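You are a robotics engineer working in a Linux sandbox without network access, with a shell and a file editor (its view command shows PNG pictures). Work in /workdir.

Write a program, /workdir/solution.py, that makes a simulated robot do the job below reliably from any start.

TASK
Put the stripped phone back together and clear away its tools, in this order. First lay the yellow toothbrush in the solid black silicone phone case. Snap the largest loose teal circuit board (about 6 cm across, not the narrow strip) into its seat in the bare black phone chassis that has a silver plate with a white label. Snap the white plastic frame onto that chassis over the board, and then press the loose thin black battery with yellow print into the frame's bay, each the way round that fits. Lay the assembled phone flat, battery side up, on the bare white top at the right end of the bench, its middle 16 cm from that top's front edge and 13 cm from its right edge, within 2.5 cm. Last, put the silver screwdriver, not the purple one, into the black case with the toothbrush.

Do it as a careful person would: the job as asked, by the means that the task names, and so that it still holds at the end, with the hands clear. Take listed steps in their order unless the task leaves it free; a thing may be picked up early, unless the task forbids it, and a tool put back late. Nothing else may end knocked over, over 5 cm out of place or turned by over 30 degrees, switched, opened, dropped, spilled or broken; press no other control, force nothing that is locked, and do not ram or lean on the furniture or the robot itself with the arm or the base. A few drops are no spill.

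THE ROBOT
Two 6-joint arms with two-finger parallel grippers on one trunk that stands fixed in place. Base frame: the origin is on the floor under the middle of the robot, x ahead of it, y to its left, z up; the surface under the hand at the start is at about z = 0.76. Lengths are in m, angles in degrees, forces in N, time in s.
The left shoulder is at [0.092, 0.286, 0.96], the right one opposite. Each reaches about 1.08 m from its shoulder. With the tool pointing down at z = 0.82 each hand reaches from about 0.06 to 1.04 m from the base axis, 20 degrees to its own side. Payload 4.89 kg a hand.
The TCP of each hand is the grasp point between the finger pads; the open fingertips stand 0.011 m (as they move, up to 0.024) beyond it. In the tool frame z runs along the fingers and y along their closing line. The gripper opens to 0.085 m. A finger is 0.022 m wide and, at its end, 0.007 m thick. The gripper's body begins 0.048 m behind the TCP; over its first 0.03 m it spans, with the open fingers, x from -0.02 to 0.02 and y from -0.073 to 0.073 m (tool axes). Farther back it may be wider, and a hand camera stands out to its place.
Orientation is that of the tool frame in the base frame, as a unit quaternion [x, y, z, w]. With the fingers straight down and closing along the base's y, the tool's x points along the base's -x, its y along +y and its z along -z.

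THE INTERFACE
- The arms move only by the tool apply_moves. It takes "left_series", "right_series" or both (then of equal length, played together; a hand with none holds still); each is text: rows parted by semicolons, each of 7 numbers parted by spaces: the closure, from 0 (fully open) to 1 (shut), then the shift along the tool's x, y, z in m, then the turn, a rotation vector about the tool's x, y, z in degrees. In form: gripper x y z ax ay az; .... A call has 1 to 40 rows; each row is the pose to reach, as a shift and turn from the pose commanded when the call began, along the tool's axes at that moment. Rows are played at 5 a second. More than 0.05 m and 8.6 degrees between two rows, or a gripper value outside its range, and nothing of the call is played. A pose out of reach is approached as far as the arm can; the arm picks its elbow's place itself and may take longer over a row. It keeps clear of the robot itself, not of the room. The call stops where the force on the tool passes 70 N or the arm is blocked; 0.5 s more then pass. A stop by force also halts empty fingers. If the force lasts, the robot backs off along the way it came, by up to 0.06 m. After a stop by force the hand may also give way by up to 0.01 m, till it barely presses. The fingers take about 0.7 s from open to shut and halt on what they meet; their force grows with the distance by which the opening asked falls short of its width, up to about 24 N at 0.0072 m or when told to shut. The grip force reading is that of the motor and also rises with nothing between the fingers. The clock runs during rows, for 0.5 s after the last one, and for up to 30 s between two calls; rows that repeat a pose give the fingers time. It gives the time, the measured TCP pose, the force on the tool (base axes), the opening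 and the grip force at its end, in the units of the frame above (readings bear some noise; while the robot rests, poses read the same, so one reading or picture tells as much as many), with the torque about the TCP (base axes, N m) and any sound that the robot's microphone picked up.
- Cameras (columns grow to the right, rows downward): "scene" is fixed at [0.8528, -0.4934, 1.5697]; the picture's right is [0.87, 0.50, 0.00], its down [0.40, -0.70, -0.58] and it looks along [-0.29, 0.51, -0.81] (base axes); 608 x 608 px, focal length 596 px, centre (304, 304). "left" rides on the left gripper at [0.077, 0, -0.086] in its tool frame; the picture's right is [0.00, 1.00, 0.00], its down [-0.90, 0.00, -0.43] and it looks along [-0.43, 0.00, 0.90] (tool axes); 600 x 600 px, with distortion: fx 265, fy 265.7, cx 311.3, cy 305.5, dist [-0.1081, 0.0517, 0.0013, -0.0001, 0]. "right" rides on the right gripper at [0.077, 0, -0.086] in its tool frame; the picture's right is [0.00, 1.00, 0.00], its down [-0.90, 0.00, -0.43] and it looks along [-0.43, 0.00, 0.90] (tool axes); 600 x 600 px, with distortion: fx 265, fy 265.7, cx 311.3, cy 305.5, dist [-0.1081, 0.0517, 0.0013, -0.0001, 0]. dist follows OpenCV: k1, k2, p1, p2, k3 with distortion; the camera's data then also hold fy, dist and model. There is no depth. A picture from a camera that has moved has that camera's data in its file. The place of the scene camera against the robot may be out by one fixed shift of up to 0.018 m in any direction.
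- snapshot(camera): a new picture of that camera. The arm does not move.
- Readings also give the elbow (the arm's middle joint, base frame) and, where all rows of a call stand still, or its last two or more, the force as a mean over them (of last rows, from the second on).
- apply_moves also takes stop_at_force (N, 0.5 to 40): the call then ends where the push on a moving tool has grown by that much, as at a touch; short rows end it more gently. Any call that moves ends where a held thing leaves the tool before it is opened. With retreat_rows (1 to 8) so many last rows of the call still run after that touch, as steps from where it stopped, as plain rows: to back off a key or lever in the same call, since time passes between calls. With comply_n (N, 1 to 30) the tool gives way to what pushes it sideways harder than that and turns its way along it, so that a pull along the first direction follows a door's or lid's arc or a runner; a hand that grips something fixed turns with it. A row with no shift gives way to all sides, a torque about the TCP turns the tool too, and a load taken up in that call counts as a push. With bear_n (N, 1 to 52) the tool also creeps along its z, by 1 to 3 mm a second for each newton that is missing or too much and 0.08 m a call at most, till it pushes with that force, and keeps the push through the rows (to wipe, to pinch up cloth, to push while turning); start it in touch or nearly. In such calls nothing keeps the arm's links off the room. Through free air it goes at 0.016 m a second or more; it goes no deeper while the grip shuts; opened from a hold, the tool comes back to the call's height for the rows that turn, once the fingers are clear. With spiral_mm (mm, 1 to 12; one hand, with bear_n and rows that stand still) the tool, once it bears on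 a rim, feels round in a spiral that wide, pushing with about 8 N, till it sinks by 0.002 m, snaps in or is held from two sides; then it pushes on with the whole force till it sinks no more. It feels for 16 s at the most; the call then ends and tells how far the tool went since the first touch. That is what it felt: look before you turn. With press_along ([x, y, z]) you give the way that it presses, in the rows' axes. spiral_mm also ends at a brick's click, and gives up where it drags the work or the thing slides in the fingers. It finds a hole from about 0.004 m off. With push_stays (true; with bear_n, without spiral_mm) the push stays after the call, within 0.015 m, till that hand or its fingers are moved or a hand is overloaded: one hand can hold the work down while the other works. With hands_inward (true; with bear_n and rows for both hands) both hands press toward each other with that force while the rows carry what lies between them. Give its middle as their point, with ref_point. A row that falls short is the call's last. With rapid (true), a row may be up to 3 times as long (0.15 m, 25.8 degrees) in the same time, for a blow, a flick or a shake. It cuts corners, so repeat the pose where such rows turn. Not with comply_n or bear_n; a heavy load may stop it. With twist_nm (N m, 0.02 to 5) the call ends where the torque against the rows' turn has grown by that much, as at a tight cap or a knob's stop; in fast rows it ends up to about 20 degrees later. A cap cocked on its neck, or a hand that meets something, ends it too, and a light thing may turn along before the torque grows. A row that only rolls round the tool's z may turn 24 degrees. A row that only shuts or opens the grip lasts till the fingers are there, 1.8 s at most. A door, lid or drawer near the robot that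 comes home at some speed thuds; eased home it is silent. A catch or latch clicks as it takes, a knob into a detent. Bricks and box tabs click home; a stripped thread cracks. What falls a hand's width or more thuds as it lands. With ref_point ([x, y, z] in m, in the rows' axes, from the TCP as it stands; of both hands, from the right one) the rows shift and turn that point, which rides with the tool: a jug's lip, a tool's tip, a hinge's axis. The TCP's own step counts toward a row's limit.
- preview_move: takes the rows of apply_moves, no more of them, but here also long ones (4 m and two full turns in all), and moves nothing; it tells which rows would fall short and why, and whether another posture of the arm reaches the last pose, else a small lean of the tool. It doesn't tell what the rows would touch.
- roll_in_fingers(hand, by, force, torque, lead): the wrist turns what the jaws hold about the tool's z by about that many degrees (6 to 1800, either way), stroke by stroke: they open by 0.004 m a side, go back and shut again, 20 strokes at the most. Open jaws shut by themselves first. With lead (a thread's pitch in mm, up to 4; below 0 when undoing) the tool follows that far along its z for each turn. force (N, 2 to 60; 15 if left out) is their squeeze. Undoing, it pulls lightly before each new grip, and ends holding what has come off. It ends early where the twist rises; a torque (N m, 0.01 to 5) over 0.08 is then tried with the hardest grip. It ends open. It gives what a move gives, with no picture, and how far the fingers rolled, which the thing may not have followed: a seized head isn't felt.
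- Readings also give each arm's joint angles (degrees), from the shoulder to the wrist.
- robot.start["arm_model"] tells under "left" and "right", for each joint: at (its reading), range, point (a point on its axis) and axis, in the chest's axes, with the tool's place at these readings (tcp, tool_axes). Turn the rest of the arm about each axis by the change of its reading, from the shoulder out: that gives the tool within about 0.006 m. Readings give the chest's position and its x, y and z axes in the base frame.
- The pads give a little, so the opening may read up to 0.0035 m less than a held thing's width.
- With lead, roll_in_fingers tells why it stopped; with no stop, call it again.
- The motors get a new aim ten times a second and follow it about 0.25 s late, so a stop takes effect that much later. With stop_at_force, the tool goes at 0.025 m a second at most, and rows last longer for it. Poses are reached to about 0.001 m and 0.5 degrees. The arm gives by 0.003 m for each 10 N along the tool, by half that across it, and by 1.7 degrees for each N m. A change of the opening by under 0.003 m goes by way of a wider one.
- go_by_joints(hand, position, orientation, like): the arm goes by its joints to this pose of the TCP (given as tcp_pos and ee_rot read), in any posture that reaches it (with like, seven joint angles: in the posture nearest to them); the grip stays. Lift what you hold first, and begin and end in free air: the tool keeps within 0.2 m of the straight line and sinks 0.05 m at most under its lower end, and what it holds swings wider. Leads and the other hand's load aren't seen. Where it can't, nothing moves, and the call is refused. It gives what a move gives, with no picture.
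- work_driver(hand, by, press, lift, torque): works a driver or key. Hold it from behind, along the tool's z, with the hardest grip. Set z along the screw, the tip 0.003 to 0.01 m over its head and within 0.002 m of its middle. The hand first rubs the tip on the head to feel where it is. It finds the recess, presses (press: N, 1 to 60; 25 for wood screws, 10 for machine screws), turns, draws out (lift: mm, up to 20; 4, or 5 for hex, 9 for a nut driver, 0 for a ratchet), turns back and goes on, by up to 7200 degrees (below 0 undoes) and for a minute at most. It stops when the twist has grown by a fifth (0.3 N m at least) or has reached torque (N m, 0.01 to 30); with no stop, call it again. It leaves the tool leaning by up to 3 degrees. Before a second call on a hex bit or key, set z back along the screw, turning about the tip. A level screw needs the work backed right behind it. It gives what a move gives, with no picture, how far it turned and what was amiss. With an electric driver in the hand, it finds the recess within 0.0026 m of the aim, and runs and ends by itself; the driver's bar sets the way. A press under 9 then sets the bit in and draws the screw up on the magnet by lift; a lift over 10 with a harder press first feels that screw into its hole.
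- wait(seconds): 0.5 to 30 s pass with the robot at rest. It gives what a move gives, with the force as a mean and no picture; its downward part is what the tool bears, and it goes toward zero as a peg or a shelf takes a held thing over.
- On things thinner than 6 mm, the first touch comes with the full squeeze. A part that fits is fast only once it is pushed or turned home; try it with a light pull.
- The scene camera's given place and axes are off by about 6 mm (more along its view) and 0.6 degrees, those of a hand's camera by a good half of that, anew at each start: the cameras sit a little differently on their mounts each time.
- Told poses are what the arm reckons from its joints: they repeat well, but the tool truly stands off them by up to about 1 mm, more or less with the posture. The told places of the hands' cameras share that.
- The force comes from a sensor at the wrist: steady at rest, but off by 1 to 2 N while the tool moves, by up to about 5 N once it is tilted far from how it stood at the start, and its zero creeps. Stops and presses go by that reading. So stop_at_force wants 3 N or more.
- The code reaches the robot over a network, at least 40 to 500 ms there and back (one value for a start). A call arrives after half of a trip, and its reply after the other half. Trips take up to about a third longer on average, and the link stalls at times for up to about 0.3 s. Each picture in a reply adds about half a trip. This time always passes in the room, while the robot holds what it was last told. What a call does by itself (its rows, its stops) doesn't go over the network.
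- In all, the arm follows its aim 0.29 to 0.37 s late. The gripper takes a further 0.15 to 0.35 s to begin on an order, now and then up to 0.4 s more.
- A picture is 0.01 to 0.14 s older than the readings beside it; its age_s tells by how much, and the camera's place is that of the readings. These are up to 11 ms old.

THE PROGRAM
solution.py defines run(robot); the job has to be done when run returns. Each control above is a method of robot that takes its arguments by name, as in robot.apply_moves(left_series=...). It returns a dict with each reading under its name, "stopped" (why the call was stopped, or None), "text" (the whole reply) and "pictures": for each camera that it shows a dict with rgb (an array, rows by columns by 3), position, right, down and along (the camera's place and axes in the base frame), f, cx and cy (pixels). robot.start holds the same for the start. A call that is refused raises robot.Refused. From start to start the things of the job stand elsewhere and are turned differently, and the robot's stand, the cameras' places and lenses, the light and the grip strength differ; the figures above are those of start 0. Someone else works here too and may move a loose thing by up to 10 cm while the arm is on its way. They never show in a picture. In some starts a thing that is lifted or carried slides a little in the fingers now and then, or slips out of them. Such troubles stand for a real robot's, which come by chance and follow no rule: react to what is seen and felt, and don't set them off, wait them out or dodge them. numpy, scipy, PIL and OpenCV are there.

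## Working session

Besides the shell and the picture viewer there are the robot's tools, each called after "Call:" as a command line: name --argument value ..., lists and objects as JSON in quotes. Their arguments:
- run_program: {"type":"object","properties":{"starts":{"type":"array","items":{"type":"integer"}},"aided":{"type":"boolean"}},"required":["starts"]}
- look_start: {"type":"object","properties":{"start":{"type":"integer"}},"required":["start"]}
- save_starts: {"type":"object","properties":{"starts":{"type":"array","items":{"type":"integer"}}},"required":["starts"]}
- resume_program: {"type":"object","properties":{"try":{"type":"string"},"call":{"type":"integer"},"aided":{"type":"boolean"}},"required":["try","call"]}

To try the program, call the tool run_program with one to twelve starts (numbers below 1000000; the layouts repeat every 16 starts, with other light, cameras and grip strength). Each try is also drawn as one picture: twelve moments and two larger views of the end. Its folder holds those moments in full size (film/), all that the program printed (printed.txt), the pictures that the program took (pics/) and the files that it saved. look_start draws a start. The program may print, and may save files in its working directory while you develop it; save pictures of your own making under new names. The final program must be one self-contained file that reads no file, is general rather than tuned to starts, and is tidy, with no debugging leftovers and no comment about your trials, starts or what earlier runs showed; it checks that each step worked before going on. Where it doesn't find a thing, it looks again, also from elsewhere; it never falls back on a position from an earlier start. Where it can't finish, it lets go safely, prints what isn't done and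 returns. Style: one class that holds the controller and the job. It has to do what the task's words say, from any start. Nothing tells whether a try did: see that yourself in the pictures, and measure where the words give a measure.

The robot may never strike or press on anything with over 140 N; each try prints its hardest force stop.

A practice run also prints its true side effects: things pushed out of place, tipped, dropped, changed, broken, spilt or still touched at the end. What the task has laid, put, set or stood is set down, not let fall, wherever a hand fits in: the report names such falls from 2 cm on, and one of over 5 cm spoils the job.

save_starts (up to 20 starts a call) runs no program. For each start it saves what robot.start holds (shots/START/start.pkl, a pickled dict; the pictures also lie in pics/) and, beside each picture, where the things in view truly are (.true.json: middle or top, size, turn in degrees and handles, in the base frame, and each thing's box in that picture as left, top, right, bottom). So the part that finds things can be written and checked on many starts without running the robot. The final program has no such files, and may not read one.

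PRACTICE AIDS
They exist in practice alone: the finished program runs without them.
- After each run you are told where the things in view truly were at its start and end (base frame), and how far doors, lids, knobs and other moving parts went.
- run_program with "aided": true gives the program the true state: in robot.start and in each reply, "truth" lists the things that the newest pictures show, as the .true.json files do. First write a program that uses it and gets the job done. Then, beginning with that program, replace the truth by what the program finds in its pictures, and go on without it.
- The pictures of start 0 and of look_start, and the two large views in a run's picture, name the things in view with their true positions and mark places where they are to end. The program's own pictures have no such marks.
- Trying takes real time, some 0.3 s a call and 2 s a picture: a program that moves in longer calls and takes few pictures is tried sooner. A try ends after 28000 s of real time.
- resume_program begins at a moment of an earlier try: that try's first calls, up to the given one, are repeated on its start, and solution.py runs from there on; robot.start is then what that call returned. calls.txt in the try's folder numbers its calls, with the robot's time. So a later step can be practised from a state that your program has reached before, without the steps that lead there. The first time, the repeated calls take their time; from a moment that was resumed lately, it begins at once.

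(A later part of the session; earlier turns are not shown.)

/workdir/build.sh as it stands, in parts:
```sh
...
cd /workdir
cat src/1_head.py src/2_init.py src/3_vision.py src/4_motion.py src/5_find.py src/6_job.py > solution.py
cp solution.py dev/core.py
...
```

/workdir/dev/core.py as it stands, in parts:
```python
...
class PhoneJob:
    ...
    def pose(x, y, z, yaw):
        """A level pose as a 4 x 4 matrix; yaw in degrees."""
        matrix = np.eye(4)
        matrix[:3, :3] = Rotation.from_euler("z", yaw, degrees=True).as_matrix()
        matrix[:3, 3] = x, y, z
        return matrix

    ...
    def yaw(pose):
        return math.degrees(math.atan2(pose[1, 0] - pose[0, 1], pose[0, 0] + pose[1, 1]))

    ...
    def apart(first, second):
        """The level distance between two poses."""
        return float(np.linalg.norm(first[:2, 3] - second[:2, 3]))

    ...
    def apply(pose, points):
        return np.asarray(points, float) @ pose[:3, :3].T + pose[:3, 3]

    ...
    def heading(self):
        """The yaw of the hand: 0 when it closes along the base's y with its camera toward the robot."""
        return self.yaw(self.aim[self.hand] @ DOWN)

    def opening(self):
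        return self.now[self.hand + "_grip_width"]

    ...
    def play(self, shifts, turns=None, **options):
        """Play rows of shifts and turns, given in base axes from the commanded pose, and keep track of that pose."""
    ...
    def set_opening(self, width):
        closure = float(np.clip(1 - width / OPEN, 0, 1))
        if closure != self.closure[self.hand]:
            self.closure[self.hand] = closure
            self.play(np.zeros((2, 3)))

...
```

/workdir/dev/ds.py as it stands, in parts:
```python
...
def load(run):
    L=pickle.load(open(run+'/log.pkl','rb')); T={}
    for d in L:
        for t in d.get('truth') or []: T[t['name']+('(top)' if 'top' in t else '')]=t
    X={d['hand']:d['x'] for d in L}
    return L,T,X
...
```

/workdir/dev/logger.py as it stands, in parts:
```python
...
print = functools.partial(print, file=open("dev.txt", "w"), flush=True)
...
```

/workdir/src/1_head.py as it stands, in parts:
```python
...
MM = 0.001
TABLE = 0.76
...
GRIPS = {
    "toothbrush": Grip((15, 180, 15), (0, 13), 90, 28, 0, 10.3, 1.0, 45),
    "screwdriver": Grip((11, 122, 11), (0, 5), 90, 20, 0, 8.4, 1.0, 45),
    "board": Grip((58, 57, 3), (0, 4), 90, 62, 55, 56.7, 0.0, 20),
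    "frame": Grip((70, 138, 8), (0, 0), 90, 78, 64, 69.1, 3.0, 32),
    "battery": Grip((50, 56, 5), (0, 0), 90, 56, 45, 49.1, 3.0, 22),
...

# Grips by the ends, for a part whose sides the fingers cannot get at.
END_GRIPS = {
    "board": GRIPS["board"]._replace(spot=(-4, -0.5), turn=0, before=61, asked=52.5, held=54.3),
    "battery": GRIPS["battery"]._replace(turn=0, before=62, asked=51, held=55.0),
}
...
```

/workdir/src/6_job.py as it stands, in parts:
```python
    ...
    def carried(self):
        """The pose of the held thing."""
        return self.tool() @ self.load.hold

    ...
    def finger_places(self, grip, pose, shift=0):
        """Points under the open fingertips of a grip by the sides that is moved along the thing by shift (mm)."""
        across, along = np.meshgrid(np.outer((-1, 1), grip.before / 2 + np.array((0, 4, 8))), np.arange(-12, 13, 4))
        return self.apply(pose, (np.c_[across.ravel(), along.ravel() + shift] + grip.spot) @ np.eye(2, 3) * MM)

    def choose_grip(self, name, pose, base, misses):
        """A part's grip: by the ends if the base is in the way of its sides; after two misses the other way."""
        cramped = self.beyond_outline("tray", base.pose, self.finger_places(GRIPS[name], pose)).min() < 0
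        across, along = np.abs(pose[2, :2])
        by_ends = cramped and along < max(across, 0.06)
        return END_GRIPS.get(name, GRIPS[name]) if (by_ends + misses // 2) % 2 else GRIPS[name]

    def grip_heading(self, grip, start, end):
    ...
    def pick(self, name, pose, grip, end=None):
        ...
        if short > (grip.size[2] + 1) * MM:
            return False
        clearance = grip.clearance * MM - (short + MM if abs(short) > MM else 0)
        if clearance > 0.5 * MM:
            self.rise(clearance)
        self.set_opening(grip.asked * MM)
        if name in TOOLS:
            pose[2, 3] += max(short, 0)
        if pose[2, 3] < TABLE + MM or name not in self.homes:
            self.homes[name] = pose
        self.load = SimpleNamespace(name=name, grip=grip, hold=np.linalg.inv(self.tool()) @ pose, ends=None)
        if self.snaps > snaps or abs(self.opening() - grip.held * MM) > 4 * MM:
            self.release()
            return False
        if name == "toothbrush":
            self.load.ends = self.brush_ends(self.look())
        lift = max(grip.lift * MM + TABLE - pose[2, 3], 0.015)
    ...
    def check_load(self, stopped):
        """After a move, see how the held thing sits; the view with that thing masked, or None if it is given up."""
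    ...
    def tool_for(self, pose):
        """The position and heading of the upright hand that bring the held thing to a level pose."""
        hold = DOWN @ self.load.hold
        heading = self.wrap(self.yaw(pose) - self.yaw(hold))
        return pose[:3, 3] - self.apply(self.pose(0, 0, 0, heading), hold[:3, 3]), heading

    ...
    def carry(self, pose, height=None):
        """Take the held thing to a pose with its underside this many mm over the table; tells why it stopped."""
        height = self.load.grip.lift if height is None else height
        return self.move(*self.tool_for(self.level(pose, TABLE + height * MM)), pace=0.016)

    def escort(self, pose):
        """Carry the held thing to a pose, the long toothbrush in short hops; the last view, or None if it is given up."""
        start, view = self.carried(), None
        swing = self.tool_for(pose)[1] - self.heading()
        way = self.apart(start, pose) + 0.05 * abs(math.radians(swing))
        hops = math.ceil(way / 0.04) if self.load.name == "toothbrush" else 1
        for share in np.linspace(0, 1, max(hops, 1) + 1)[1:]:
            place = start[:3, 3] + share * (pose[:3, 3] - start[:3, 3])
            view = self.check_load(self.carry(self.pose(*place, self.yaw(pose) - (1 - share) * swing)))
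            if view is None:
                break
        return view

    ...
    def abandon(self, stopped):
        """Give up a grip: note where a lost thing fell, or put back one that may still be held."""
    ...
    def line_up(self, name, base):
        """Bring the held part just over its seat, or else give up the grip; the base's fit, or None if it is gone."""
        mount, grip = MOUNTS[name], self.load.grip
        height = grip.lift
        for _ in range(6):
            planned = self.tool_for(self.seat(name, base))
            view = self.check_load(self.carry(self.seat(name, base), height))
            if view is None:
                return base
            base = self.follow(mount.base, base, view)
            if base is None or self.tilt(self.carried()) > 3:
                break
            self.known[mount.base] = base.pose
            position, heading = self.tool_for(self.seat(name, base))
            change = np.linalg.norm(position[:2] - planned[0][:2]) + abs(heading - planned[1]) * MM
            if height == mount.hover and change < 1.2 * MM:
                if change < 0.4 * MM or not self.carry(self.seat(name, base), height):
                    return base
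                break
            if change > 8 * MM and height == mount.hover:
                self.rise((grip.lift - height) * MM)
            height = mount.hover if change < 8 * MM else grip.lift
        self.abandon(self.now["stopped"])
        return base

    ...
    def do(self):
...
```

```bash
cd /workdir; sed -n '/^PICK board/,/^TRY board ends/p' runs/016_start4/dev.txt | grep -vE "sight|inspect" | head -48 | cut -c1-150; echo; sed -n '/^DROP battery \[-3.2/,$p' runs/016_start7/dev.txt | grep -vE "inspect" | head -64 | cut -c1-150
```

```text
PICK board True
   c48 122 l 853.9 108.4 tip 19.8 yaw -0.8 gap 0.0 -1.1 -0.2 -0.4 w 57.2 Fz 0.1 g 4.6
  P18 c49 check_load
TRUE main circuit board [0.69, 0.081, 0.78] -91.0 -> [0.849, 0.108, 0.781] -91.0 tilt 0 HELD
     load fit  849.03  107.75 19.85 yaw  -91.02 tilt 0.2 seen 0.80 score 0.82
     load fit  849.08  107.76 19.68 yaw  -90.98 tilt 0.8 seen 0.81 score 0.83
 HOLD board [ -4.8  -0.7 -19.4] yaw -90.0 tilt 0.3 moved [ 0.  -0.2  0.1]
 follow chassis  812.86  109.70 -0.43 yaw  -90.66 tilt 0.2 seen 0.68 score 0.91
   c50 124 l 853.8 108.4 tip 9.5 yaw -0.8 gap -0.1 -1.3 0.0 -0.4 w 57.2 Fz 0.6 g 4.6
  P19 c51 check_load
TRUE main circuit board [0.849, 0.108, 0.781] -91.0 -> [0.849, 0.108, 0.771] -91.0 tilt 0 HELD
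     load fit  849.03  107.81  9.52 yaw  -90.96 tilt 0.2 seen 0.80 score 0.82
     load fit  849.14  107.82  9.30 yaw  -90.93 tilt 0.5 seen 0.81 score 0.84
 HOLD board [ -4.7  -0.7 -19.4] yaw -89.9 tilt 0.3 moved [ 0.1  0.1 -0. ]
 follow chassis  813.11  109.77 -0.52 yaw  -90.60 tilt 0.2 seen 0.65 score 0.92
   c52 128 l 853.9 108.2 tip 6.0 yaw -1.0 gap 0.0 -1.1 10.0 -0.3 w 57.2 Fz 1.2 g 4.4 3.0 TOUCH
   c53 130 l 853.9 108.2 tip 7.1 yaw -1.0 gap 0.0 0.0 0.0 -0.0 w 61.6 Fz 0.6 g 0.0
   c54 132 l 853.7 109.1 tip 35.4 yaw -1.0 gap -0.2 0.9 0.3 -0.0 w 61.6 Fz -0.1 g 0.0
   c55 134 l 852.9 113.2 tip 33.8 yaw -0.6 gap -0.5 0.2 0.1 0.0 w 61.6 Fz 0.1 g 0.1
   c56 136 l 852.9 113.1 tip 28.2 yaw -0.6 gap -0.3 0.0 0.1 0.0 w 0.0 Fz 0.0 g 27.3
   c57 138 l 853.2 112.9 tip 12.8 yaw -0.6 gap -0.2 -0.1 -0.2 0.0 w 0.0 Fz 0.1 g 27.2 6.0
   c58 142 l 853.4 113.1 tip 6.9 yaw -0.6 gap 0.1 0.1 8.0 0.0 w 0.0 Fz 1.7 g 27.5 3.0 TOUCH
   c59 144 l 853.7 113.1 tip 6.5 yaw -0.6 gap 0.3 0.0 3.6 0.0 w 0.0 Fz 7.5 g 23.7
   c60 146 l 853.4 113.0 tip 26.8 yaw -0.6 gap 0.0 -0.1 -0.1 0.0 w 0.0 Fz -0.4 g 27.2
   c61 148 l 857.9 94.8 tip 28.1 yaw -0.6 gap -0.3 -0.2 0.0 0.0 w 0.0 Fz 0.1 g 27.8
   c62 150 l 857.9 95.1 tip 13.0 yaw -0.6 gap -0.3 0.1 0.0 0.0 w 0.0 Fz 0.3 g 27.5 6.0
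   c63 153 l 858.3 95.2 tip 8.2 yaw -0.6 gap 0.2 0.2 9.2 0.0 w 0.0 Fz 1.4 g 27.5 3.0 TOUCH
   c64 155 l 858.6 95.3 tip 7.5 yaw -0.6 gap 0.3 0.1 3.3 0.0 w 0.0 Fz 6.9 g 24.3
   c65 157 l 858.7 95.1 tip 28.2 yaw -0.6 gap 0.4 -0.1 0.0 -0.0 w 0.0 Fz -0.1 g 27.5
   c66 159 l 853.4 124.7 tip 28.1 yaw -0.6 gap -0.1 -0.3 0.0 0.0 w 0.0 Fz 0.1 g 27.6
   c67 161 l 853.1 125.0 tip 12.5 yaw -0.6 gap -0.4 -0.0 -0.5 0.0 w 0.0 Fz 0.5 g 27.5 6.0
   c68 165 l 853.3 124.8 tip 6.5 yaw -0.6 gap -0.1 -0.2 7.6 0.0 w 0.0 Fz 1.3 g 28.0 3.0 TOUCH
   c69 167 l 853.6 124.7 tip 6.0 yaw -0.6 gap 0.3 -0.1 3.5 0.0 w 0.0 Fz 7.4 g 24.0
   c70 169 l 853.3 125.2 tip 25.9 yaw -0.6 gap 0.0 0.4 -0.6 0.0 w 0.0 Fz -0.2 g 27.7
   c71 171 l 903.9 107.5 tip 28.0 yaw -1.0 gap -0.2 0.9 -0.1 -0.1 w 0.0 Fz 0.2 g 26.8
   c72 173 l 903.8 107.4 tip 41.4 yaw -1.0 gap -0.3 0.5 0.0 0.1 w 85.3 Fz 0.6 g 0.0
TRUE main circuit board [0.849, 0.108, 0.771] -91.0 -> [0.85, 0.108, 0.766] -91.0 tilt 3 
LOCATED board  850.30  107.45  4.17 yaw  -91.15 tilt 1.9 seen 1.00 score 0.83
 follow chassis  812.97  109.64 -0.43 yaw  -90.75 tilt 0.2 seen 0.54 score 0.84
TRY board ends
PICK board True
   c81 194 l 849.0 112.3 tip 20.6 yaw 89.0 gap 0.0 0.4 -0.3 -0.2 w 55.1 Fz 0.1 g 6.8
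  P22 c82 check_load
     load fit  849.09  109.10 19.65 yaw  -90.95 tilt 0.8 seen 0.93 score 0.88
     load fit  849.08  108.95 19.85 yaw  -91.01 tilt 1.0 seen 0.93 score 0.88
 HOLD board [ -3.1  -0.2 -20.8] yaw -179.8 tilt 0.5 moved [-0.1  0.1 -0.1]
 follow chassis  813.05  109.76 -0.50 yaw  -90.62 tilt 0.2 seen 0.43 score 0.89
   c83 196 l 849.2 112.4 tip 10.8 yaw 89.1 gap 0.1 0.2 0.3 -0.3 w 55.1 Fz 0.6 g 7.4

DROP battery [-3.2  1. ] -1.4
   c219 405 l 832.4 192.6 tip 26.2 yaw 87.8 gap -0.3 0.0 0.0 -0.1 w 66.5 Fz -0.1 g 0.0
The battery was lost.
   c220 406 l 832.5 192.9 tip 34.7 yaw 87.8 gap -0.1 0.3 -0.2 -0.1 w 66.5 Fz -0.3 g 0.2
   c221 411 l 885.9 191.3 tip 35.0 yaw -2.8 gap -0.7 0.3 0.1 -0.1 w 66.5 Fz -0.7 g 0.0
   c222 412 l 885.9 191.3 tip 41.4 yaw -2.8 gap -0.5 0.2 0.1 -0.1 w 85.1 Fz -0.6 g 0.0
TRUE phone battery [0.832, 0.193, 0.785] -92.0 -> [0.833, 0.193, 0.77] -91.0 tilt 0 
 sight battery  831.52  193.21  6.02 yaw  -91.52 tilt 1.1 seen 1.00 score 0.80
LOCATED battery  831.52  193.21  6.02 yaw  -91.52 tilt 1.1 seen 1.00 score 0.80
 follow chassis with frame  856.15  187.83 -1.12 yaw  -91.47 tilt 0.1 seen 0.54 score 0.95
TRY battery ends
   c224 418 l 831.8 193.2 tip 41.7 yaw 88.5 gap 0.3 -0.0 0.4 0.1 w 85.1 Fz 0.1 g 0.1
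   c225 420 l 831.8 193.2 tip 34.2 yaw 88.5 gap 0.2 -0.0 0.3 0.0 w 62.3 Fz -0.4 g 0.0
   c226 421 l 831.8 193.3 tip 12.7 yaw 88.5 gap -0.0 -0.0 -0.4 0.1 w 62.3 Fz -0.2 g 0.0 6.0
   c227 424 l 832.2 193.2 tip 8.8 yaw 88.5 gap 0.4 -0.1 13.9 0.0 w 62.3 Fz 0.9 g 0.1 3.0 TOUCH
   c228 426 l 832.4 193.3 tip 8.6 yaw 88.5 gap 0.2 0.1 1.5 -0.0 w 54.7 Fz 3.1 g 8.0
   c229 428 l 832.2 193.5 tip 22.2 yaw 88.5 gap 0.0 0.3 -0.9 -0.0 w 54.7 Fz -0.7 g 7.8
  P58 c230 check_load
TRUE phone chassis [0.856, 0.188, 0.763] -92.0 -> [0.852, 0.188, 0.763] -92.0 tilt 0 HELD
TRUE phone battery [0.833, 0.193, 0.77] -91.0 -> [0.832, 0.193, 0.783] -91.0 tilt 4 HELD
TRUE white phone frame [0.856, 0.188, 0.765] -91.0 -> [0.852, 0.188, 0.765] -91.0 tilt 0 HELD
TRUE main circuit board [0.892, 0.187, 0.765] -92.0 -> [0.888, 0.187, 0.765] -92.0 tilt 0 HELD
     load fit  831.82  192.87 20.20 yaw  -90.74 tilt 1.3 seen 0.81 score 0.78
     load fit  831.83  192.55 20.93 yaw  -90.56 tilt 2.0 seen 0.81 score 0.87
 HOLD battery [ -0.5  -0.  -21.9] yaw -179.3 tilt 0.4 moved [-0.6 -0.6  0.6]
PICK battery True
   c231 430 l 833.7 191.5 tip 23.6 yaw 87.8 gap -0.3 0.4 -0.4 0.0 w 54.7 Fz -0.3 g 8.3
  P59 c232 check_load
     load fit  833.48  190.98 22.12 yaw  -91.44 tilt 0.7 seen 0.77 score 0.87
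     load fit  833.43  190.54 22.75 yaw  -91.32 tilt 1.1 seen 0.76 score 0.88
 HOLD battery [ -0.4   0.1 -21.4] yaw -179.3 tilt 0.9 moved [0.1 0.2 0.5]
 sight chassis with frame  851.98  187.87 -0.42 yaw  -91.48 tilt 0.1 seen 0.45 score 0.84
 follow chassis with frame  851.98  187.87 -0.42 yaw  -91.48 tilt 0.1 seen 0.45 score 0.84
   c233 433 l 829.6 191.4 tip 14.5 yaw 87.8 gap -0.4 0.4 0.5 0.0 w 54.7 Fz 0.0 g 7.9
  P60 c234 check_load
TRUE phone battery [0.834, 0.191, 0.784] -92.0 -> [0.83, 0.191, 0.775] -92.0 tilt 4 HELD
     load fit  829.43  190.56 13.15 yaw  -91.34 tilt 0.9 seen 0.77 score 0.86
     load fit  829.44  186.86 14.24 yaw  -92.55 tilt 9.4 seen 0.78 score 0.67
 HOLD battery [ -0.7   0.1 -21.3] yaw -179.1 tilt 1.1 moved [-0.3 -0.1  0.1]
 sight chassis with frame  851.80  187.16 -0.32 yaw  -91.41 tilt 0.1 seen 0.39 score 0.52
 follow chassis with frame None
   c235 436 l 829.4 191.3 tip 23.5 yaw 87.8 gap -0.1 0.0 0.1 -0.1 w 54.7 Fz -1.0 g 8.1
   c236 438 l 856.2 256.7 tip 23.0 yaw 88.9 gap -0.2 0.2 -0.4 -0.1 w 54.7 Fz 0.0 g 8.4
   c237 445 l 855.9 256.3 tip 3.8 yaw 88.8 gap -0.4 -0.3 10.2 -0.1 w 54.7 Fz 0.0 g 7.7 3.0 TOUCH
   c238 446 l 855.9 256.2 tip 5.5 yaw 88.8 gap 0.0 -0.1 0.0 -0.0 w 62.3 Fz 0.2 g 0.0
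   c239 448 l 855.9 257.0 tip 33.9 yaw 88.8 gap 0.0 0.7 0.4 -0.0 w 62.3 Fz -0.5 g 0.0
The battery was put back.
   c240 452 l 907.2 187.2 tip 34.0 yaw -1.4 gap 0.2 0.8 0.2 0.3 w 62.3 Fz -0.2 g 0.1
   c241 454 l 907.2 187.2 tip 41.5 yaw -1.3 gap 0.2 0.6 0.1 0.3 w 85.1 Fz 0.0 g 0.0
TRUE phone battery [0.83, 0.191, 0.775] -92.0 -> [0.856, 0.256, 0.762] -91.0 tilt 0 
 sight chassis with frame  852.09  187.93 -1.12 yaw  -91.50 tilt 0.2 seen 1.00 score 0.97
LOCATED chassis with frame  852.09  187.93 -1.12 yaw  -91.50 tilt 0.2 seen 1.00 score 0.97
   c243 457 l 910.7 255.7 tip 41.3 yaw -0.4 gap -0.0 0.4 0.0 -0.1 w 85.1 Fz -0.2 g 0.0
 sight battery  855.49  256.02 -0.90 yaw  -91.32 tilt 1.4 seen 1.00 score 0.77
LOCATED battery  855.49  256.02 -0.90 yaw  -91.32 tilt 1.4 seen 1.00 score 0.77
 follow chassis with frame  852.39  187.70 -1.17 yaw  -91.44 tilt 0.1 seen 0.99 score 0.85
TRY battery sides
   c245 459 l 856.1 256.1 tip 41.5 yaw -1.3 gap 0.6 0.1 0.2 0.3 w 85.1 Fz -0.1 g 0.1
   c246 461 l 856.1 256.0 tip 32.8 yaw -1.3 gap 0.5 -0.0 0.2 -0.2 w 56.4 Fz 0.0 g 0.0
   c247 463 l 856.1 255.9 tip 7.6 yaw -1.4 gap 0.6 -0.1 0.5 -0.2 w 56.4 Fz 1.9 g 0.1 6.0
   c248 465 l 856.1 255.9 tip 7.5 yaw -1.5 gap 0.5 -0.1 12.3 -0.1 w 56.4 Fz 2.7 g 0.9 3.0 TOUCH
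PICK battery False
   c249 467 l 855.4 255.7 tip 32.0 yaw -1.5 gap -0.7 -0.2 -0.5 0.0 w 56.4 Fz -0.2 g 0.1
   c250 468 l 909.5 255.1 tip 31.4 yaw -1.3 gap -1.0 0.4 -1.1 0.3 w 56.4 Fz 0.2 g 0.2
```

```bash
cd /workdir; python3 - <<'E'
import glob,re
for f in sorted(glob.glob('runs/01[1-6]_start*/dev.txt')):
    L=open(f).read().split('\n'); out=[]
    for i,l in enumerate(L):
        if l.startswith(' follow chassis') and 'None' not in l:
            # placement: next c-lines until TOUCH with no P in between and no TRY
            seq=[]
            for m in L[i+1:i+4]:
                if m.startswith('   c'):
                    seq.append(m)
                    if 'TOUCH' in m: break
                else: seq=[]; break
            if seq and 'TOUCH' in seq[-1]:
                hold=[h for h in L[max(0,i-4):i] if h.startswith(' HOLD')]
                if not hold: continue
                name=hold[-1].split()[1]
                g=re.search(r'gap (\S+) (\S+)',seq[-1]).groups()
                j=L.index(seq[-1]); k=0
                for m in L[j:j+22]:
                    if 'TOUCH' in m: k+=1
                    if 'snap' in m: break
                else: k=9
                out.append('%s(%s,%s)%d'%(name[:3],g[0],g[1],k))
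    print(f[5:-8],*out)
E
```

```text
011_start0 boa(0.2,0.2)2 fra(0.2,0.3)1 bat(-0.4,0.0)2
011_start2 boa(-0.3,-0.2)2 fra(0.0,0.7)1 bat(-0.0,0.3)2
011_start3 boa(1.0,-0.4)2 fra(-0.0,-0.2)1 bat(-0.3,0.3)2
011_start6
012_start10
012_start11 boa(-0.1,0.4)2 fra(-0.1,-0.1)1 bat(0.4,0.3)2
012_start12 boa(0.2,-0.4)2 fra(-0.6,-0.4)1 bat(0.4,-0.5)2
012_start5
012_start6 boa(0.4,0.3)2 fra(0.9,0.3)2 bat(0.6,0.3)2
012_start7 boa(0.0,-0.1)2 fra(-0.2,-0.5)2 bat(0.6,-0.5)2
012_start8 boa(0.7,-0.6)2 fra(0.2,-0.1)2 bat(0.2,0.1)2
012_start9 boa(-0.0,-0.5)2 fra(-0.2,0.5)1 bat(-0.6,0.0)2
013_start5
014_start1
014_start10 boa(-0.0,-0.4)2 fra(-0.3,-0.3)1 bat(-0.4,-0.1)2
014_start12 boa(0.1,0.0)2 fra(0.4,-0.1)1 bat(0.0,-0.2)2
014_start13 boa(-0.0,0.7)2 fra(0.3,-0.4)1 bat(-0.1,-0.0)2
014_start14 boa(0.1,-0.3)2 fra(0.3,-0.1)2 bat(-0.0,0.2)2
014_start5 boa(0.0,0.1)2 fra(-0.2,0.0)1 bat(-0.3,0.3)2
015_start0
015_start1 boa(0.0,-0.2)2
015_start3 boa(0.3,-0.3)2
015_start5
015_start6 boa(0.5,-0.6)4
015_start8
016_start0 boa(-0.0,0.0)2
016_start2 boa(0.1,0.3)2 fra(-0.1,0.3)1 bat(-0.1,0.5)2
016_start4 boa(0.0,-1.1)9 boa(0.1,0.1)2 fra(0.3,-0.1)2
016_start7 boa(-0.8,0.4)2 fra(0.1,0.8)1 bat(-0.4,0.4)2
016_start9 boa(0.4,-0.2)2
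```

```bash
cd /workdir; python3 - <<'E'
p='src/1_head.py'
s=open(p).read()
s=s.replace("# Grips by the ends, for a part whose sides the fingers cannot get at.","# Grips by the ends, for a part whose sides the fingers cannot get at; on the frame, one goes in its window.")
s=s.replace('''    "battery": GRIPS["battery"]._replace''','''    "frame": GRIPS["frame"]._replace(spot=(-2, 38), turn=0, before=70, asked=56, held=60.6),
    "battery": GRIPS["battery"]._replace''')
open(p,'w').write(s)
p='src/6_job.py'
s=open(p).read()
s=s.replace('''self.finger_places(GRIPS[name], pose)).min() < 0
        across, along = np.abs(pose[2, :2])
        by_ends = cramped and along < max(across, 0.06)
        return END_GRIPS.get(name, GRIPS[name]) if (by_ends + misses // 2) % 2 else GRIPS[name]
''','''self.finger_places(GRIPS[name], pose)).min() < 3 * MM
        across, along = np.abs(pose[2, :2])
        proud = pose[2, 3] + GRIPS[name].size[2] * MM > TABLE + 0.01 and name == "frame"
        by_ends = cramped and not proud and along < max(across, 0.06)
        return (END_GRIPS if (by_ends + misses // 2) % 2 else GRIPS)[name]
''').replace(' > TABLE + 0.01 and name == "frame"',' > TABLE + 0.01')
s=s.replace("if pose[2, 3] < TABLE + MM or name not in self.homes:","if name not in self.homes or (flat and grip is GRIPS[name]):")
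s=s.replace('''                if change < 0.4 * MM or not self.carry(self.seat(name, base), height):
                    return base
                break
''','''                if (change > 0.4 * MM and self.carry(self.seat(name, base), height)) or self.trim(self.seat(name, base)):
                    break
                return base
''')
s=s.replace('''    def escort(self''','''    def trim(self, pose):
        """Make up for the arm's sticking, if the held thing is still measured off a pose; tells why it stopped."""
        error = np.r_[(pose - self.carried())[:2, 3], 0]
        return self.play(np.outer((0.7, 0.7), error)) if np.linalg.norm(error) > 0.9 * MM else None

    def escort(self''')
open(p,'w').write(s)
E
cat > dev/x_drop2.py <<'E'


def main(job):
    rng = np.random.default_rng(int(job.robot.start['pictures']['left']['rgb'].sum()) % 100000 + SEED)
    todo = {'toothbrush': sorted(rng.uniform(20, 100, 3), reverse=True), 'screwdriver': sorted(rng.uniform(15, 70, 3), reverse=True),
            'phone': list(rng.uniform(0, 200, 2)), 'frame': list(rng.uniform(68, 76, 2))}
    def drop(name, pose, ref):
        if job.check_load(job.carry(pose)) is None:
            return
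        rel = np.linalg.inv(ref) @ job.carried()
        print('DROP', name, np.round(rel[:2, 3] * 1000, 1), '%.1f' % job.yaw(rel))
        job.set_opening(job.opening() + 0.014)
        job.abandon("left the tool")
    real_escort, real_line_up = job.escort, job.line_up
    def escort(pose):
        name = job.load.name
        start = job.carried(); way = job.apart(start, pose)
        if not todo[name] or (name == 'phone' and way < 0.1):
            return real_escort(pose)
        share = min(todo[name].pop(0) * MM / way, 0.8)
        place = pose[:3, 3] + share * (start - pose)[:3, 3]
        drop(name, job.pose(*place, job.yaw(pose) - share * (job.tool_for(pose)[1] - job.heading())), pose if name == 'phone' else job.known['case'])
    def line_up(name, base):
        if not todo.get(name):
            return real_line_up(name, base)
        seat = job.seat(name, base)
        drop(name, job.pose(*job.apply(seat, (-todo[name].pop(0) * MM, rng.uniform(-60, -10) * MM, 0)), job.yaw(seat) + rng.normal(0, 1)), seat)
        return base
    job.escort, job.line_up = escort, line_up
    job.do()
SEED = 1
E
./build.sh dev dev/x_drop2.py
```

```text
(no output)
```

Call:
run_program --starts '[0,3,4,9,11,15]' --aided true

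```text
start 0: the program ran to its end; ended at 209 s after 88 calls; force stops 0; side effects: none; picture: runs/017_start0/film.png
truly, at the start (base frame, m): toothbrush middle [0.577, 0.11, 0.768], turned 57.0 degrees; black silicone case top [0.757, -0.036, 0.764], turned 140.0 degrees; phone chassis middle [0.763, 0.16, 0.763], turned -91.0 degrees; white side top top [0.66, -0.185, 0.76], turned -90.0 degrees; silver screwdriver middle [0.697, 0.006, 0.765], turned -63.0 degrees; spray button middle [0.809, -0.197, 0.963], slid to -0.0 (shut 0.0, open 0.005); white spray head middle [0.809, -0.197, 0.857], turned -90.0 degrees; small charging plug middle [0.677, -0.034, 0.763], turned 123.0 degrees; clear spray bottle middle [0.809, -0.197, 0.85], turned -90.0 degrees; large phone battery middle [0.682, 0.471, 0.783], turned -94.0 degrees; opened smartphone middle [0.693, 0.468, 0.782], turned -94.0 degrees; white tablet middle [0.69, 0.475, 0.773], turned -95.0 degrees; black silicone case middle [0.757, -0.036, 0.768], turned 140.0 degrees; black tablet middle [0.703, 0.465, 0.764], turned -93.0 degrees; white phone frame middle [0.6, 0.29, 0.764], turned -90.0 degrees; silver screwdriver swivel cap middle [0.747, 0.037, 0.766], turned to -0.0 degrees (shut 0.0, open 360.0)
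truly, at the end (base frame, m): toothbrush middle [0.666, 0.01, 0.767], turned 56.0 degrees; black silicone case top [0.757, -0.036, 0.764], turned 141.0 degrees; phone chassis middle [0.763, 0.16, 0.763], turned -91.0 degrees; white side top top [0.66, -0.185, 0.76], turned -90.0 degrees; silver screwdriver middle [0.697, 0.006, 0.765], turned -63.0 degrees; large phone battery middle [0.682, 0.471, 0.783], turned -94.0 degrees; white phone frame middle [0.6, 0.29, 0.764], turned -90.0 degrees; opened smartphone middle [0.693, 0.468, 0.782], turned -94.0 degrees; white tablet middle [0.69, 0.475, 0.773], turned -95.0 degrees; black tablet middle [0.703, 0.465, 0.764], turned -93.0 degrees; steel screw tray middle [0.575, 0.72, 0.766], turned -86.0 degrees; main circuit board middle [0.641, 0.131, 0.761], turned -91.0 degrees
truly, parts that move: spray button slides from 0 (shut) to 5 (open) mm: -0 at the start, -0 to -0 on the way, -0 at the end; silver screwdriver swivel cap turns from 0 (shut) to 360 (open) degrees: -0 at the start, -0 to -0 on the way, 0 at the end; phone star key slides from 0 (shut) to 1 (open) mm: -0 at the start, -0 to -0 on the way, -0 at the end; phone seven key slides from 0 (shut) to 1 (open) mm: -0 at the start, -0 to -0 on the way, -0 at the end; phone four key slides from 0 (shut) to 1 (open) mm: -0 at the start, -0 to -0 on the way, -0 at the end; phone one key slides from 0 (shut) to 1 (open) mm: -0 at the start, -0 to -0 on the way, -0 at the end; side power key slides from 0 (shut) to 0 (open) mm: -0 at the start, -0 to -0 on the way, -0 at the end; phone zero key slides from 0 (shut) to 1 (open) mm: -0 at the start, -0 to -0 on the way, -0 at the end
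The toothbrush was lost.
Stopped, because the toothbrush was not found. Not done: lay the toothbrush in the case; snap the board into the chassis; snap the frame onto the chassis; press the battery into its bay; lay the phone on the white top; put the screwdriver in the case

start 3: the program ran to its end; ended at 684 s after 345 calls; force stops 0; side effects: none; picture: runs/017_start3/film.png
truly, at the start (base frame, m): toothbrush middle [0.636, 0.092, 0.768], turned -144.0 degrees; black silicone case top [0.857, -0.086, 0.764], turned 140.0 degrees; phone chassis middle [0.848, 0.137, 0.763], turned -91.0 degrees; white side top top [0.76, -0.235, 0.76], turned -90.0 degrees; silver screwdriver middle [0.797, -0.044, 0.765], turned -63.0 degrees; white phone frame middle [0.7, 0.24, 0.764], turned -90.0 degrees; large phone battery middle [0.782, 0.421, 0.783], turned -94.0 degrees; opened smartphone middle [0.793, 0.418, 0.782], turned -94.0 degrees; white tablet middle [0.79, 0.425, 0.773], turned -95.0 degrees; black tablet middle [0.803, 0.415, 0.764], turned -93.0 degrees; main circuit board middle [0.741, 0.081, 0.761], turned -91.0 degrees; phone battery middle [0.89, 0.24, 0.762], turned -90.0 degrees; small charging plug middle [0.777, -0.084, 0.763], turned 123.0 degrees; spray button middle [0.909, -0.247, 0.963], slid to -0.0 (shut 0.0, open 0.005); white spray head middle [0.909, -0.247, 0.857], turned -90.0 degrees; charging port board middle [0.809, 0.033, 0.761], turned -112.0 degrees
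truly, at the end (base frame, m): toothbrush middle [0.868, -0.068, 0.776], turned -135.0 degrees; black silicone case top [0.859, -0.088, 0.764], turned 139.0 degrees; phone chassis middle [0.768, -0.239, 0.763], turned -90.0 degrees; white side top top [0.76, -0.235, 0.76], turned -90.0 degrees; silver screwdriver middle [0.814, -0.069, 0.766], turned -39.0 degrees; steel screw tray middle [0.675, 0.67, 0.766], turned -86.0 degrees; large phone battery middle [0.782, 0.421, 0.783], turned -94.0 degrees; white tablet middle [0.79, 0.425, 0.773], turned -95.0 degrees; opened smartphone middle [0.793, 0.418, 0.782], turned -94.0 degrees; purple screwdriver middle [0.545, 0.776, 0.765], turned -86.0 degrees; black tablet middle [0.803, 0.415, 0.764], turned -93.0 degrees; purple screwdriver swivel cap middle [0.597, 0.783, 0.767], turned to 0.1 degrees (shut 0.0, open 360.0)
truly, parts that move: spray button slides from 0 (shut) to 5 (open) mm: -0 at the start, -0 to -0 on the way, -0 at the end; silver screwdriver swivel cap turns from 0 (shut) to 360 (open) degrees: -0 at the start, -96.6 to -0 on the way, -96.6 at the end; phone star key slides from 0 (shut) to 1 (open) mm: -0 at the start, -0 to -0 on the way, -0 at the end; phone seven key slides from 0 (shut) to 1 (open) mm: -0 at the start, -0 to -0 on the way, -0 at the end; phone four key slides from 0 (shut) to 1 (open) mm: -0 at the start, -0 to -0 on the way, -0 at the end; phone one key slides from 0 (shut) to 1 (open) mm: -0 at the start, -0 to -0 on the way, -0 at the end; side power key slides from 0 (shut) to 0 (open) mm: -0 at the start, -0 to -0 on the way, -0 at the end; phone call key slides from 0 (shut) to 1 (open) mm: -0 at the start, -0 to -0 on the way, -0 at the end
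The toothbrush was lost.
The frame was lost.
The frame was lost.
The frame was lost.
The phone was lost.
The phone was lost.
The phone was lost.
The screwdriver was lost.
The screwdriver was lost.
The screwdriver was lost.
Stopped, because the screwdriver was not found. Not done: put the screwdriver in the case

start 4: the program ran to its end; ended at 269 s after 122 calls; force stops 0; side effects: black case was pushed out of place; picture: runs/017_start4/film.png
truly, at the start (base frame, m): toothbrush middle [0.556, -0.055, 0.768], turned -17.0 degrees; black silicone case top [0.807, -0.086, 0.764], turned 140.0 degrees; phone chassis middle [0.813, 0.11, 0.763], turned -91.0 degrees; white side top top [0.71, -0.235, 0.76], turned -90.0 degrees; silver screwdriver middle [0.747, -0.044, 0.765], turned -63.0 degrees; white phone frame middle [0.65, 0.24, 0.764], turned -90.0 degrees; small charging plug middle [0.727, -0.084, 0.763], turned 123.0 degrees; spray button middle [0.859, -0.247, 0.963], slid to -0.0 (shut 0.0, open 0.005); white spray head middle [0.859, -0.247, 0.857], turned -90.0 degrees; main circuit board middle [0.691, 0.081, 0.761], turned -91.0 degrees; clear spray bottle middle [0.859, -0.247, 0.85], turned -90.0 degrees; large phone battery middle [0.732, 0.421, 0.783], turned -94.0 degrees; black silicone case middle [0.807, -0.086, 0.768], turned 140.0 degrees; opened smartphone middle [0.743, 0.418, 0.782], turned -94.0 degrees; white tablet middle [0.74, 0.425, 0.773], turned -95.0 degrees; black tablet middle [0.753, 0.415, 0.764], turned -93.0 degrees
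truly, at the end (base frame, m): toothbrush middle [0.777, -0.093, 0.768], turned 44.0 degrees; black silicone case top [0.86, -0.093, 0.764], turned 142.0 degrees; phone chassis middle [0.813, 0.11, 0.763], turned -91.0 degrees; white side top top [0.71, -0.235, 0.76], turned -90.0 degrees; silver screwdriver middle [0.747, -0.044, 0.765], turned -63.0 degrees; large phone battery middle [0.732, 0.421, 0.783], turned -94.0 degrees; steel screw tray middle [0.625, 0.67, 0.766], turned -86.0 degrees; white tablet middle [0.74, 0.425, 0.773], turned -95.0 degrees; opened smartphone middle [0.743, 0.418, 0.782], turned -94.0 degrees; white phone frame middle [0.65, 0.24, 0.764], turned -90.0 degrees; black tablet middle [0.753, 0.415, 0.764], turned -93.0 degrees; purple screwdriver middle [0.495, 0.776, 0.765], turned -86.0 degrees; purple screwdriver swivel cap middle [0.547, 0.783, 0.767], turned to 0.1 degrees (shut 0.0, open 360.0)
truly, parts that move: spray button slides from 0 (shut) to 5 (open) mm: -0 at the start, -0 to -0 on the way, -0 at the end; silver screwdriver swivel cap turns from 0 (shut) to 360 (open) degrees: -0 at the start, -0 to -0 on the way, 0 at the end; phone star key slides from 0 (shut) to 1 (open) mm: -0 at the start, -0 to -0 on the way, -0 at the end; phone seven key slides from 0 (shut) to 1 (open) mm: -0 at the start, -0 to -0 on the way, -0 at the end; phone four key slides from 0 (shut) to 1 (open) mm: -0 at the start, -0 to -0 on the way, -0 at the end; phone one key slides from 0 (shut) to 1 (open) mm: -0 at the start, -0 to -0 on the way, -0 at the end; side power key slides from 0 (shut) to 0 (open) mm: -0 at the start, -0 to -0 on the way, -0 at the end; phone call key slides from 0 (shut) to 1 (open) mm: -0 at the start, -0 to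 -0 on the way, -0 at the end
The toothbrush was lost.
The toothbrush was lost.
The toothbrush was lost.
Stopped, because the toothbrush was not found. Not done: lay the toothbrush in the case; snap the board into the chassis; snap the frame onto the chassis; press the battery into its bay; lay the phone on the white top; put the screwdriver in the case

start 9: the program ran to its end; ended at 235 s after 110 calls; force stops 0; side effects: none; picture: runs/017_start9/film.png
truly, at the start (base frame, m): toothbrush middle [0.584, -0.005, 0.768], turned 9.0 degrees; black silicone case top [0.857, -0.086, 0.764], turned 140.0 degrees; phone chassis middle [0.624, 0.134, 0.763], turned -91.0 degrees; white side top top [0.76, -0.235, 0.76], turned -90.0 degrees; silver screwdriver middle [0.797, -0.044, 0.765], turned -63.0 degrees; large phone battery middle [0.782, 0.421, 0.783], turned -94.0 degrees; opened smartphone middle [0.793, 0.418, 0.782], turned -94.0 degrees; white tablet middle [0.79, 0.425, 0.773], turned -95.0 degrees; white phone frame middle [0.7, 0.24, 0.764], turned -90.0 degrees; black tablet middle [0.803, 0.415, 0.764], turned -93.0 degrees; phone battery middle [0.89, 0.24, 0.762], turned -90.0 degrees; spray button middle [0.909, -0.247, 0.963], slid to -0.0 (shut 0.0, open 0.005); white spray head middle [0.909, -0.247, 0.857], turned -90.0 degrees; main circuit board middle [0.741, 0.081, 0.761], turned -91.0 degrees; sensor flex strip middle [0.975, 0.223, 0.762], turned -66.0 degrees; small charging plug middle [0.777, -0.084, 0.763], turned 123.0 degrees
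truly, at the end (base frame, m): toothbrush middle [0.776, -0.093, 0.767], turned 45.0 degrees; black silicone case top [0.857, -0.086, 0.764], turned 140.0 degrees; phone chassis middle [0.624, 0.134, 0.763], turned -91.0 degrees; white side top top [0.76, -0.235, 0.76], turned -90.0 degrees; silver screwdriver middle [0.796, -0.044, 0.765], turned -62.0 degrees; large phone battery middle [0.782, 0.421, 0.783], turned -94.0 degrees; white phone frame middle [0.7, 0.24, 0.764], turned -90.0 degrees; white tablet middle [0.79, 0.425, 0.773], turned -95.0 degrees; opened smartphone middle [0.793, 0.418, 0.782], turned -94.0 degrees; black tablet middle [0.803, 0.415, 0.764], turned -93.0 degrees
truly, parts that move: spray button slides from 0 (shut) to 5 (open) mm: -0 at the start, -0 to -0 on the way, -0 at the end; silver screwdriver swivel cap turns from 0 (shut) to 360 (open) degrees: -0 at the start, -0.2 to -0 on the way, -0.2 at the end; home key flex turns from 0 (shut) to 80 (open) degrees: 0 at the start, 0 to 0 on the way, 0 at the end; phone star key slides from 0 (shut) to 1 (open) mm: -0 at the start, -0 to -0 on the way, -0 at the end; phone seven key slides from 0 (shut) to 1 (open) mm: -0 at the start, -0 to -0 on the way, -0 at the end; phone four key slides from 0 (shut) to 1 (open) mm: -0 at the start, -0 to -0 on the way, -0 at the end; home key flex turns from 0 (shut) to 80 (open) degrees: 0 at the start, 0 to 0 on the way, 0 at the end; side power key slides from 0 (shut) to 0 (open) mm: -0 at the start, -0 to -0 on the way, -0 at the end
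The toothbrush was lost.
Stopped, because the toothbrush was not found. Not done: lay the toothbrush in the case; snap the board into the chassis; snap the frame onto the chassis; press the battery into its bay; lay the phone on the white top; put the screwdriver in the case

start 11: the program ran to its end; ended at 180 s after 84 calls; force stops 0; side effects: none; picture: runs/017_start11/film.png
truly, at the start (base frame, m): toothbrush middle [0.486, -0.015, 0.768], turned -168.0 degrees; black silicone case top [0.757, -0.086, 0.764], turned 140.0 degrees; phone chassis middle [0.763, 0.11, 0.763], turned -91.0 degrees; white side top top [0.66, -0.235, 0.76], turned -90.0 degrees; silver screwdriver middle [0.697, -0.044, 0.765], turned -63.0 degrees; spray button middle [0.809, -0.247, 0.963], slid to -0.0 (shut 0.0, open 0.005); white spray head middle [0.809, -0.247, 0.857], turned -90.0 degrees; clear spray bottle middle [0.809, -0.247, 0.85], turned -90.0 degrees; large phone battery middle [0.682, 0.421, 0.783], turned -94.0 degrees; opened smartphone middle [0.693, 0.418, 0.782], turned -94.0 degrees; white phone frame middle [0.6, 0.24, 0.764], turned -90.0 degrees; white tablet middle [0.69, 0.425, 0.773], turned -95.0 degrees; phone star key middle [0.846, -0.176, 0.772], slid to -0.0 (shut 0.0, open 0.001); phone zero key middle [0.857, -0.186, 0.772], slid to -0.0 (shut 0.0, open 0.001); phone seven key middle [0.852, -0.169, 0.772], slid to -0.0 (shut 0.0, open 0.001); phone hash key middle [0.868, -0.195, 0.772], slid to -0.0 (shut 0.0, open 0.001)
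truly, at the end (base frame, m): toothbrush middle [0.667, -0.026, 0.766], turned -142.0 degrees; black silicone case top [0.757, -0.086, 0.764], turned 141.0 degrees; phone chassis middle [0.763, 0.11, 0.763], turned -91.0 degrees; white side top top [0.66, -0.235, 0.76], turned -90.0 degrees; silver screwdriver middle [0.697, -0.044, 0.765], turned -63.0 degrees; large phone battery middle [0.682, 0.421, 0.783], turned -94.0 degrees; white tablet middle [0.69, 0.425, 0.773], turned -95.0 degrees; opened smartphone middle [0.693, 0.418, 0.782], turned -94.0 degrees; black tablet middle [0.703, 0.415, 0.764], turned -93.0 degrees; white phone frame middle [0.6, 0.24, 0.764], turned -90.0 degrees
truly, parts that move: spray button slides from 0 (shut) to 5 (open) mm: -0 at the start, -0 to -0 on the way, -0 at the end; phone star key slides from 0 (shut) to 1 (open) mm: -0 at the start, -0 to -0 on the way, -0 at the end; phone zero key slides from 0 (shut) to 1 (open) mm: -0 at the start, -0 to -0 on the way, -0 at the end; phone seven key slides from 0 (shut) to 1 (open) mm: -0 at the start, -0 to -0 on the way, -0 at the end; phone hash key slides from 0 (shut) to 1 (open) mm: -0 at the start, -0 to -0 on the way, -0 at the end; phone eight key slides from 0 (shut) to 1 (open) mm: -0 at the start, -0 to -0 on the way, -0 at the end; silver screwdriver swivel cap turns from 0 (shut) to 360 (open) degrees: -0 at the start, -0 to -0 on the way, 0 at the end; home key flex turns from 0 (shut) to 80 (open) degrees: 0 at the start, 0 to 0 on the way, 0 at the end
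The toothbrush was lost.
Stopped, because the toothbrush was not found. Not done: lay the toothbrush in the case; snap the board into the chassis; snap the frame onto the chassis; press the battery into its bay; lay the phone on the white top; put the screwdriver in the case

start 15: the program ran to its end; ended at 203 s after 108 calls; force stops 0; side effects: none; picture: runs/017_start15/film.png
truly, at the start (base frame, m): toothbrush middle [0.54, 0.108, 0.768], turned 14.0 degrees; black silicone case top [0.807, -0.136, 0.764], turned 140.0 degrees; phone chassis middle [0.813, 0.06, 0.763], turned -91.0 degrees; white side top top [0.71, -0.285, 0.76], turned -90.0 degrees; silver screwdriver middle [0.747, -0.094, 0.765], turned -63.0 degrees; spray button middle [0.859, -0.297, 0.963], slid to -0.0 (shut 0.0, open 0.005); white spray head middle [0.859, -0.297, 0.857], turned -90.0 degrees; clear spray bottle middle [0.859, -0.297, 0.85], turned -90.0 degrees; phone star key middle [0.896, -0.226, 0.772], slid to -0.0 (shut 0.0, open 0.001); small charging plug middle [0.727, -0.134, 0.763], turned 123.0 degrees; phone zero key middle [0.907, -0.236, 0.772], slid to -0.0 (shut 0.0, open 0.001); phone seven key middle [0.902, -0.219, 0.772], slid to -0.0 (shut 0.0, open 0.001); phone hash key middle [0.918, -0.245, 0.772], slid to -0.0 (shut 0.0, open 0.001); phone eight key middle [0.913, -0.229, 0.772], slid to -0.0 (shut 0.0, open 0.001); black silicone case middle [0.806, -0.136, 0.768], turned 140.0 degrees; phone four key middle [0.908, -0.212, 0.772], slid to -0.0 (shut 0.0, open 0.001)
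truly, at the end (base frame, m): toothbrush middle [0.772, -0.132, 0.773], turned 41.0 degrees; black silicone case top [0.801, -0.136, 0.764], turned 128.0 degrees; phone chassis middle [0.813, 0.06, 0.763], turned -91.0 degrees; white side top top [0.71, -0.285, 0.76], turned -90.0 degrees; silver screwdriver middle [0.746, -0.093, 0.765], turned -52.0 degrees; steel screw tray middle [0.625, 0.62, 0.766], turned -86.0 degrees; large phone battery middle [0.732, 0.371, 0.783], turned -94.0 degrees; purple screwdriver middle [0.495, 0.726, 0.765], turned -86.0 degrees; white tablet middle [0.74, 0.375, 0.773], turned -95.0 degrees; opened smartphone middle [0.743, 0.368, 0.782], turned -94.0 degrees; purple screwdriver swivel cap middle [0.547, 0.733, 0.767], turned to 0.1 degrees (shut 0.0, open 360.0); black tablet middle [0.753, 0.365, 0.764], turned -93.0 degrees; white phone frame middle [0.65, 0.19, 0.764], turned -90.0 degrees
truly, parts that move: spray button slides from 0 (shut) to 5 (open) mm: -0 at the start, -0 to -0 on the way, -0 at the end; phone star key slides from 0 (shut) to 1 (open) mm: -0 at the start, -0 to -0 on the way, -0 at the end; phone zero key slides from 0 (shut) to 1 (open) mm: -0 at the start, -0 to -0 on the way, -0 at the end; phone seven key slides from 0 (shut) to 1 (open) mm: -0 at the start, -0 to -0 on the way, -0 at the end; phone hash key slides from 0 (shut) to 1 (open) mm: -0 at the start, -0 to -0 on the way, -0 at the end; phone eight key slides from 0 (shut) to 1 (open) mm: -0 at the start, -0 to -0 on the way, -0 at the end; phone four key slides from 0 (shut) to 1 (open) mm: -0 at the start, -0 to -0 on the way, -0 at the end; silver screwdriver swivel cap turns from 0 (shut) to 360 (open) degrees: -0 at the start, -108.1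 to -0 on the way, -108.1 at the end
The toothbrush was lost.
The toothbrush was lost.
Stopped, because the toothbrush was not found. Not done: lay the toothbrush in the case; snap the board into the chassis; snap the frame onto the chassis; press the battery into its bay; lay the phone on the white top; put the screwdriver in the case
```

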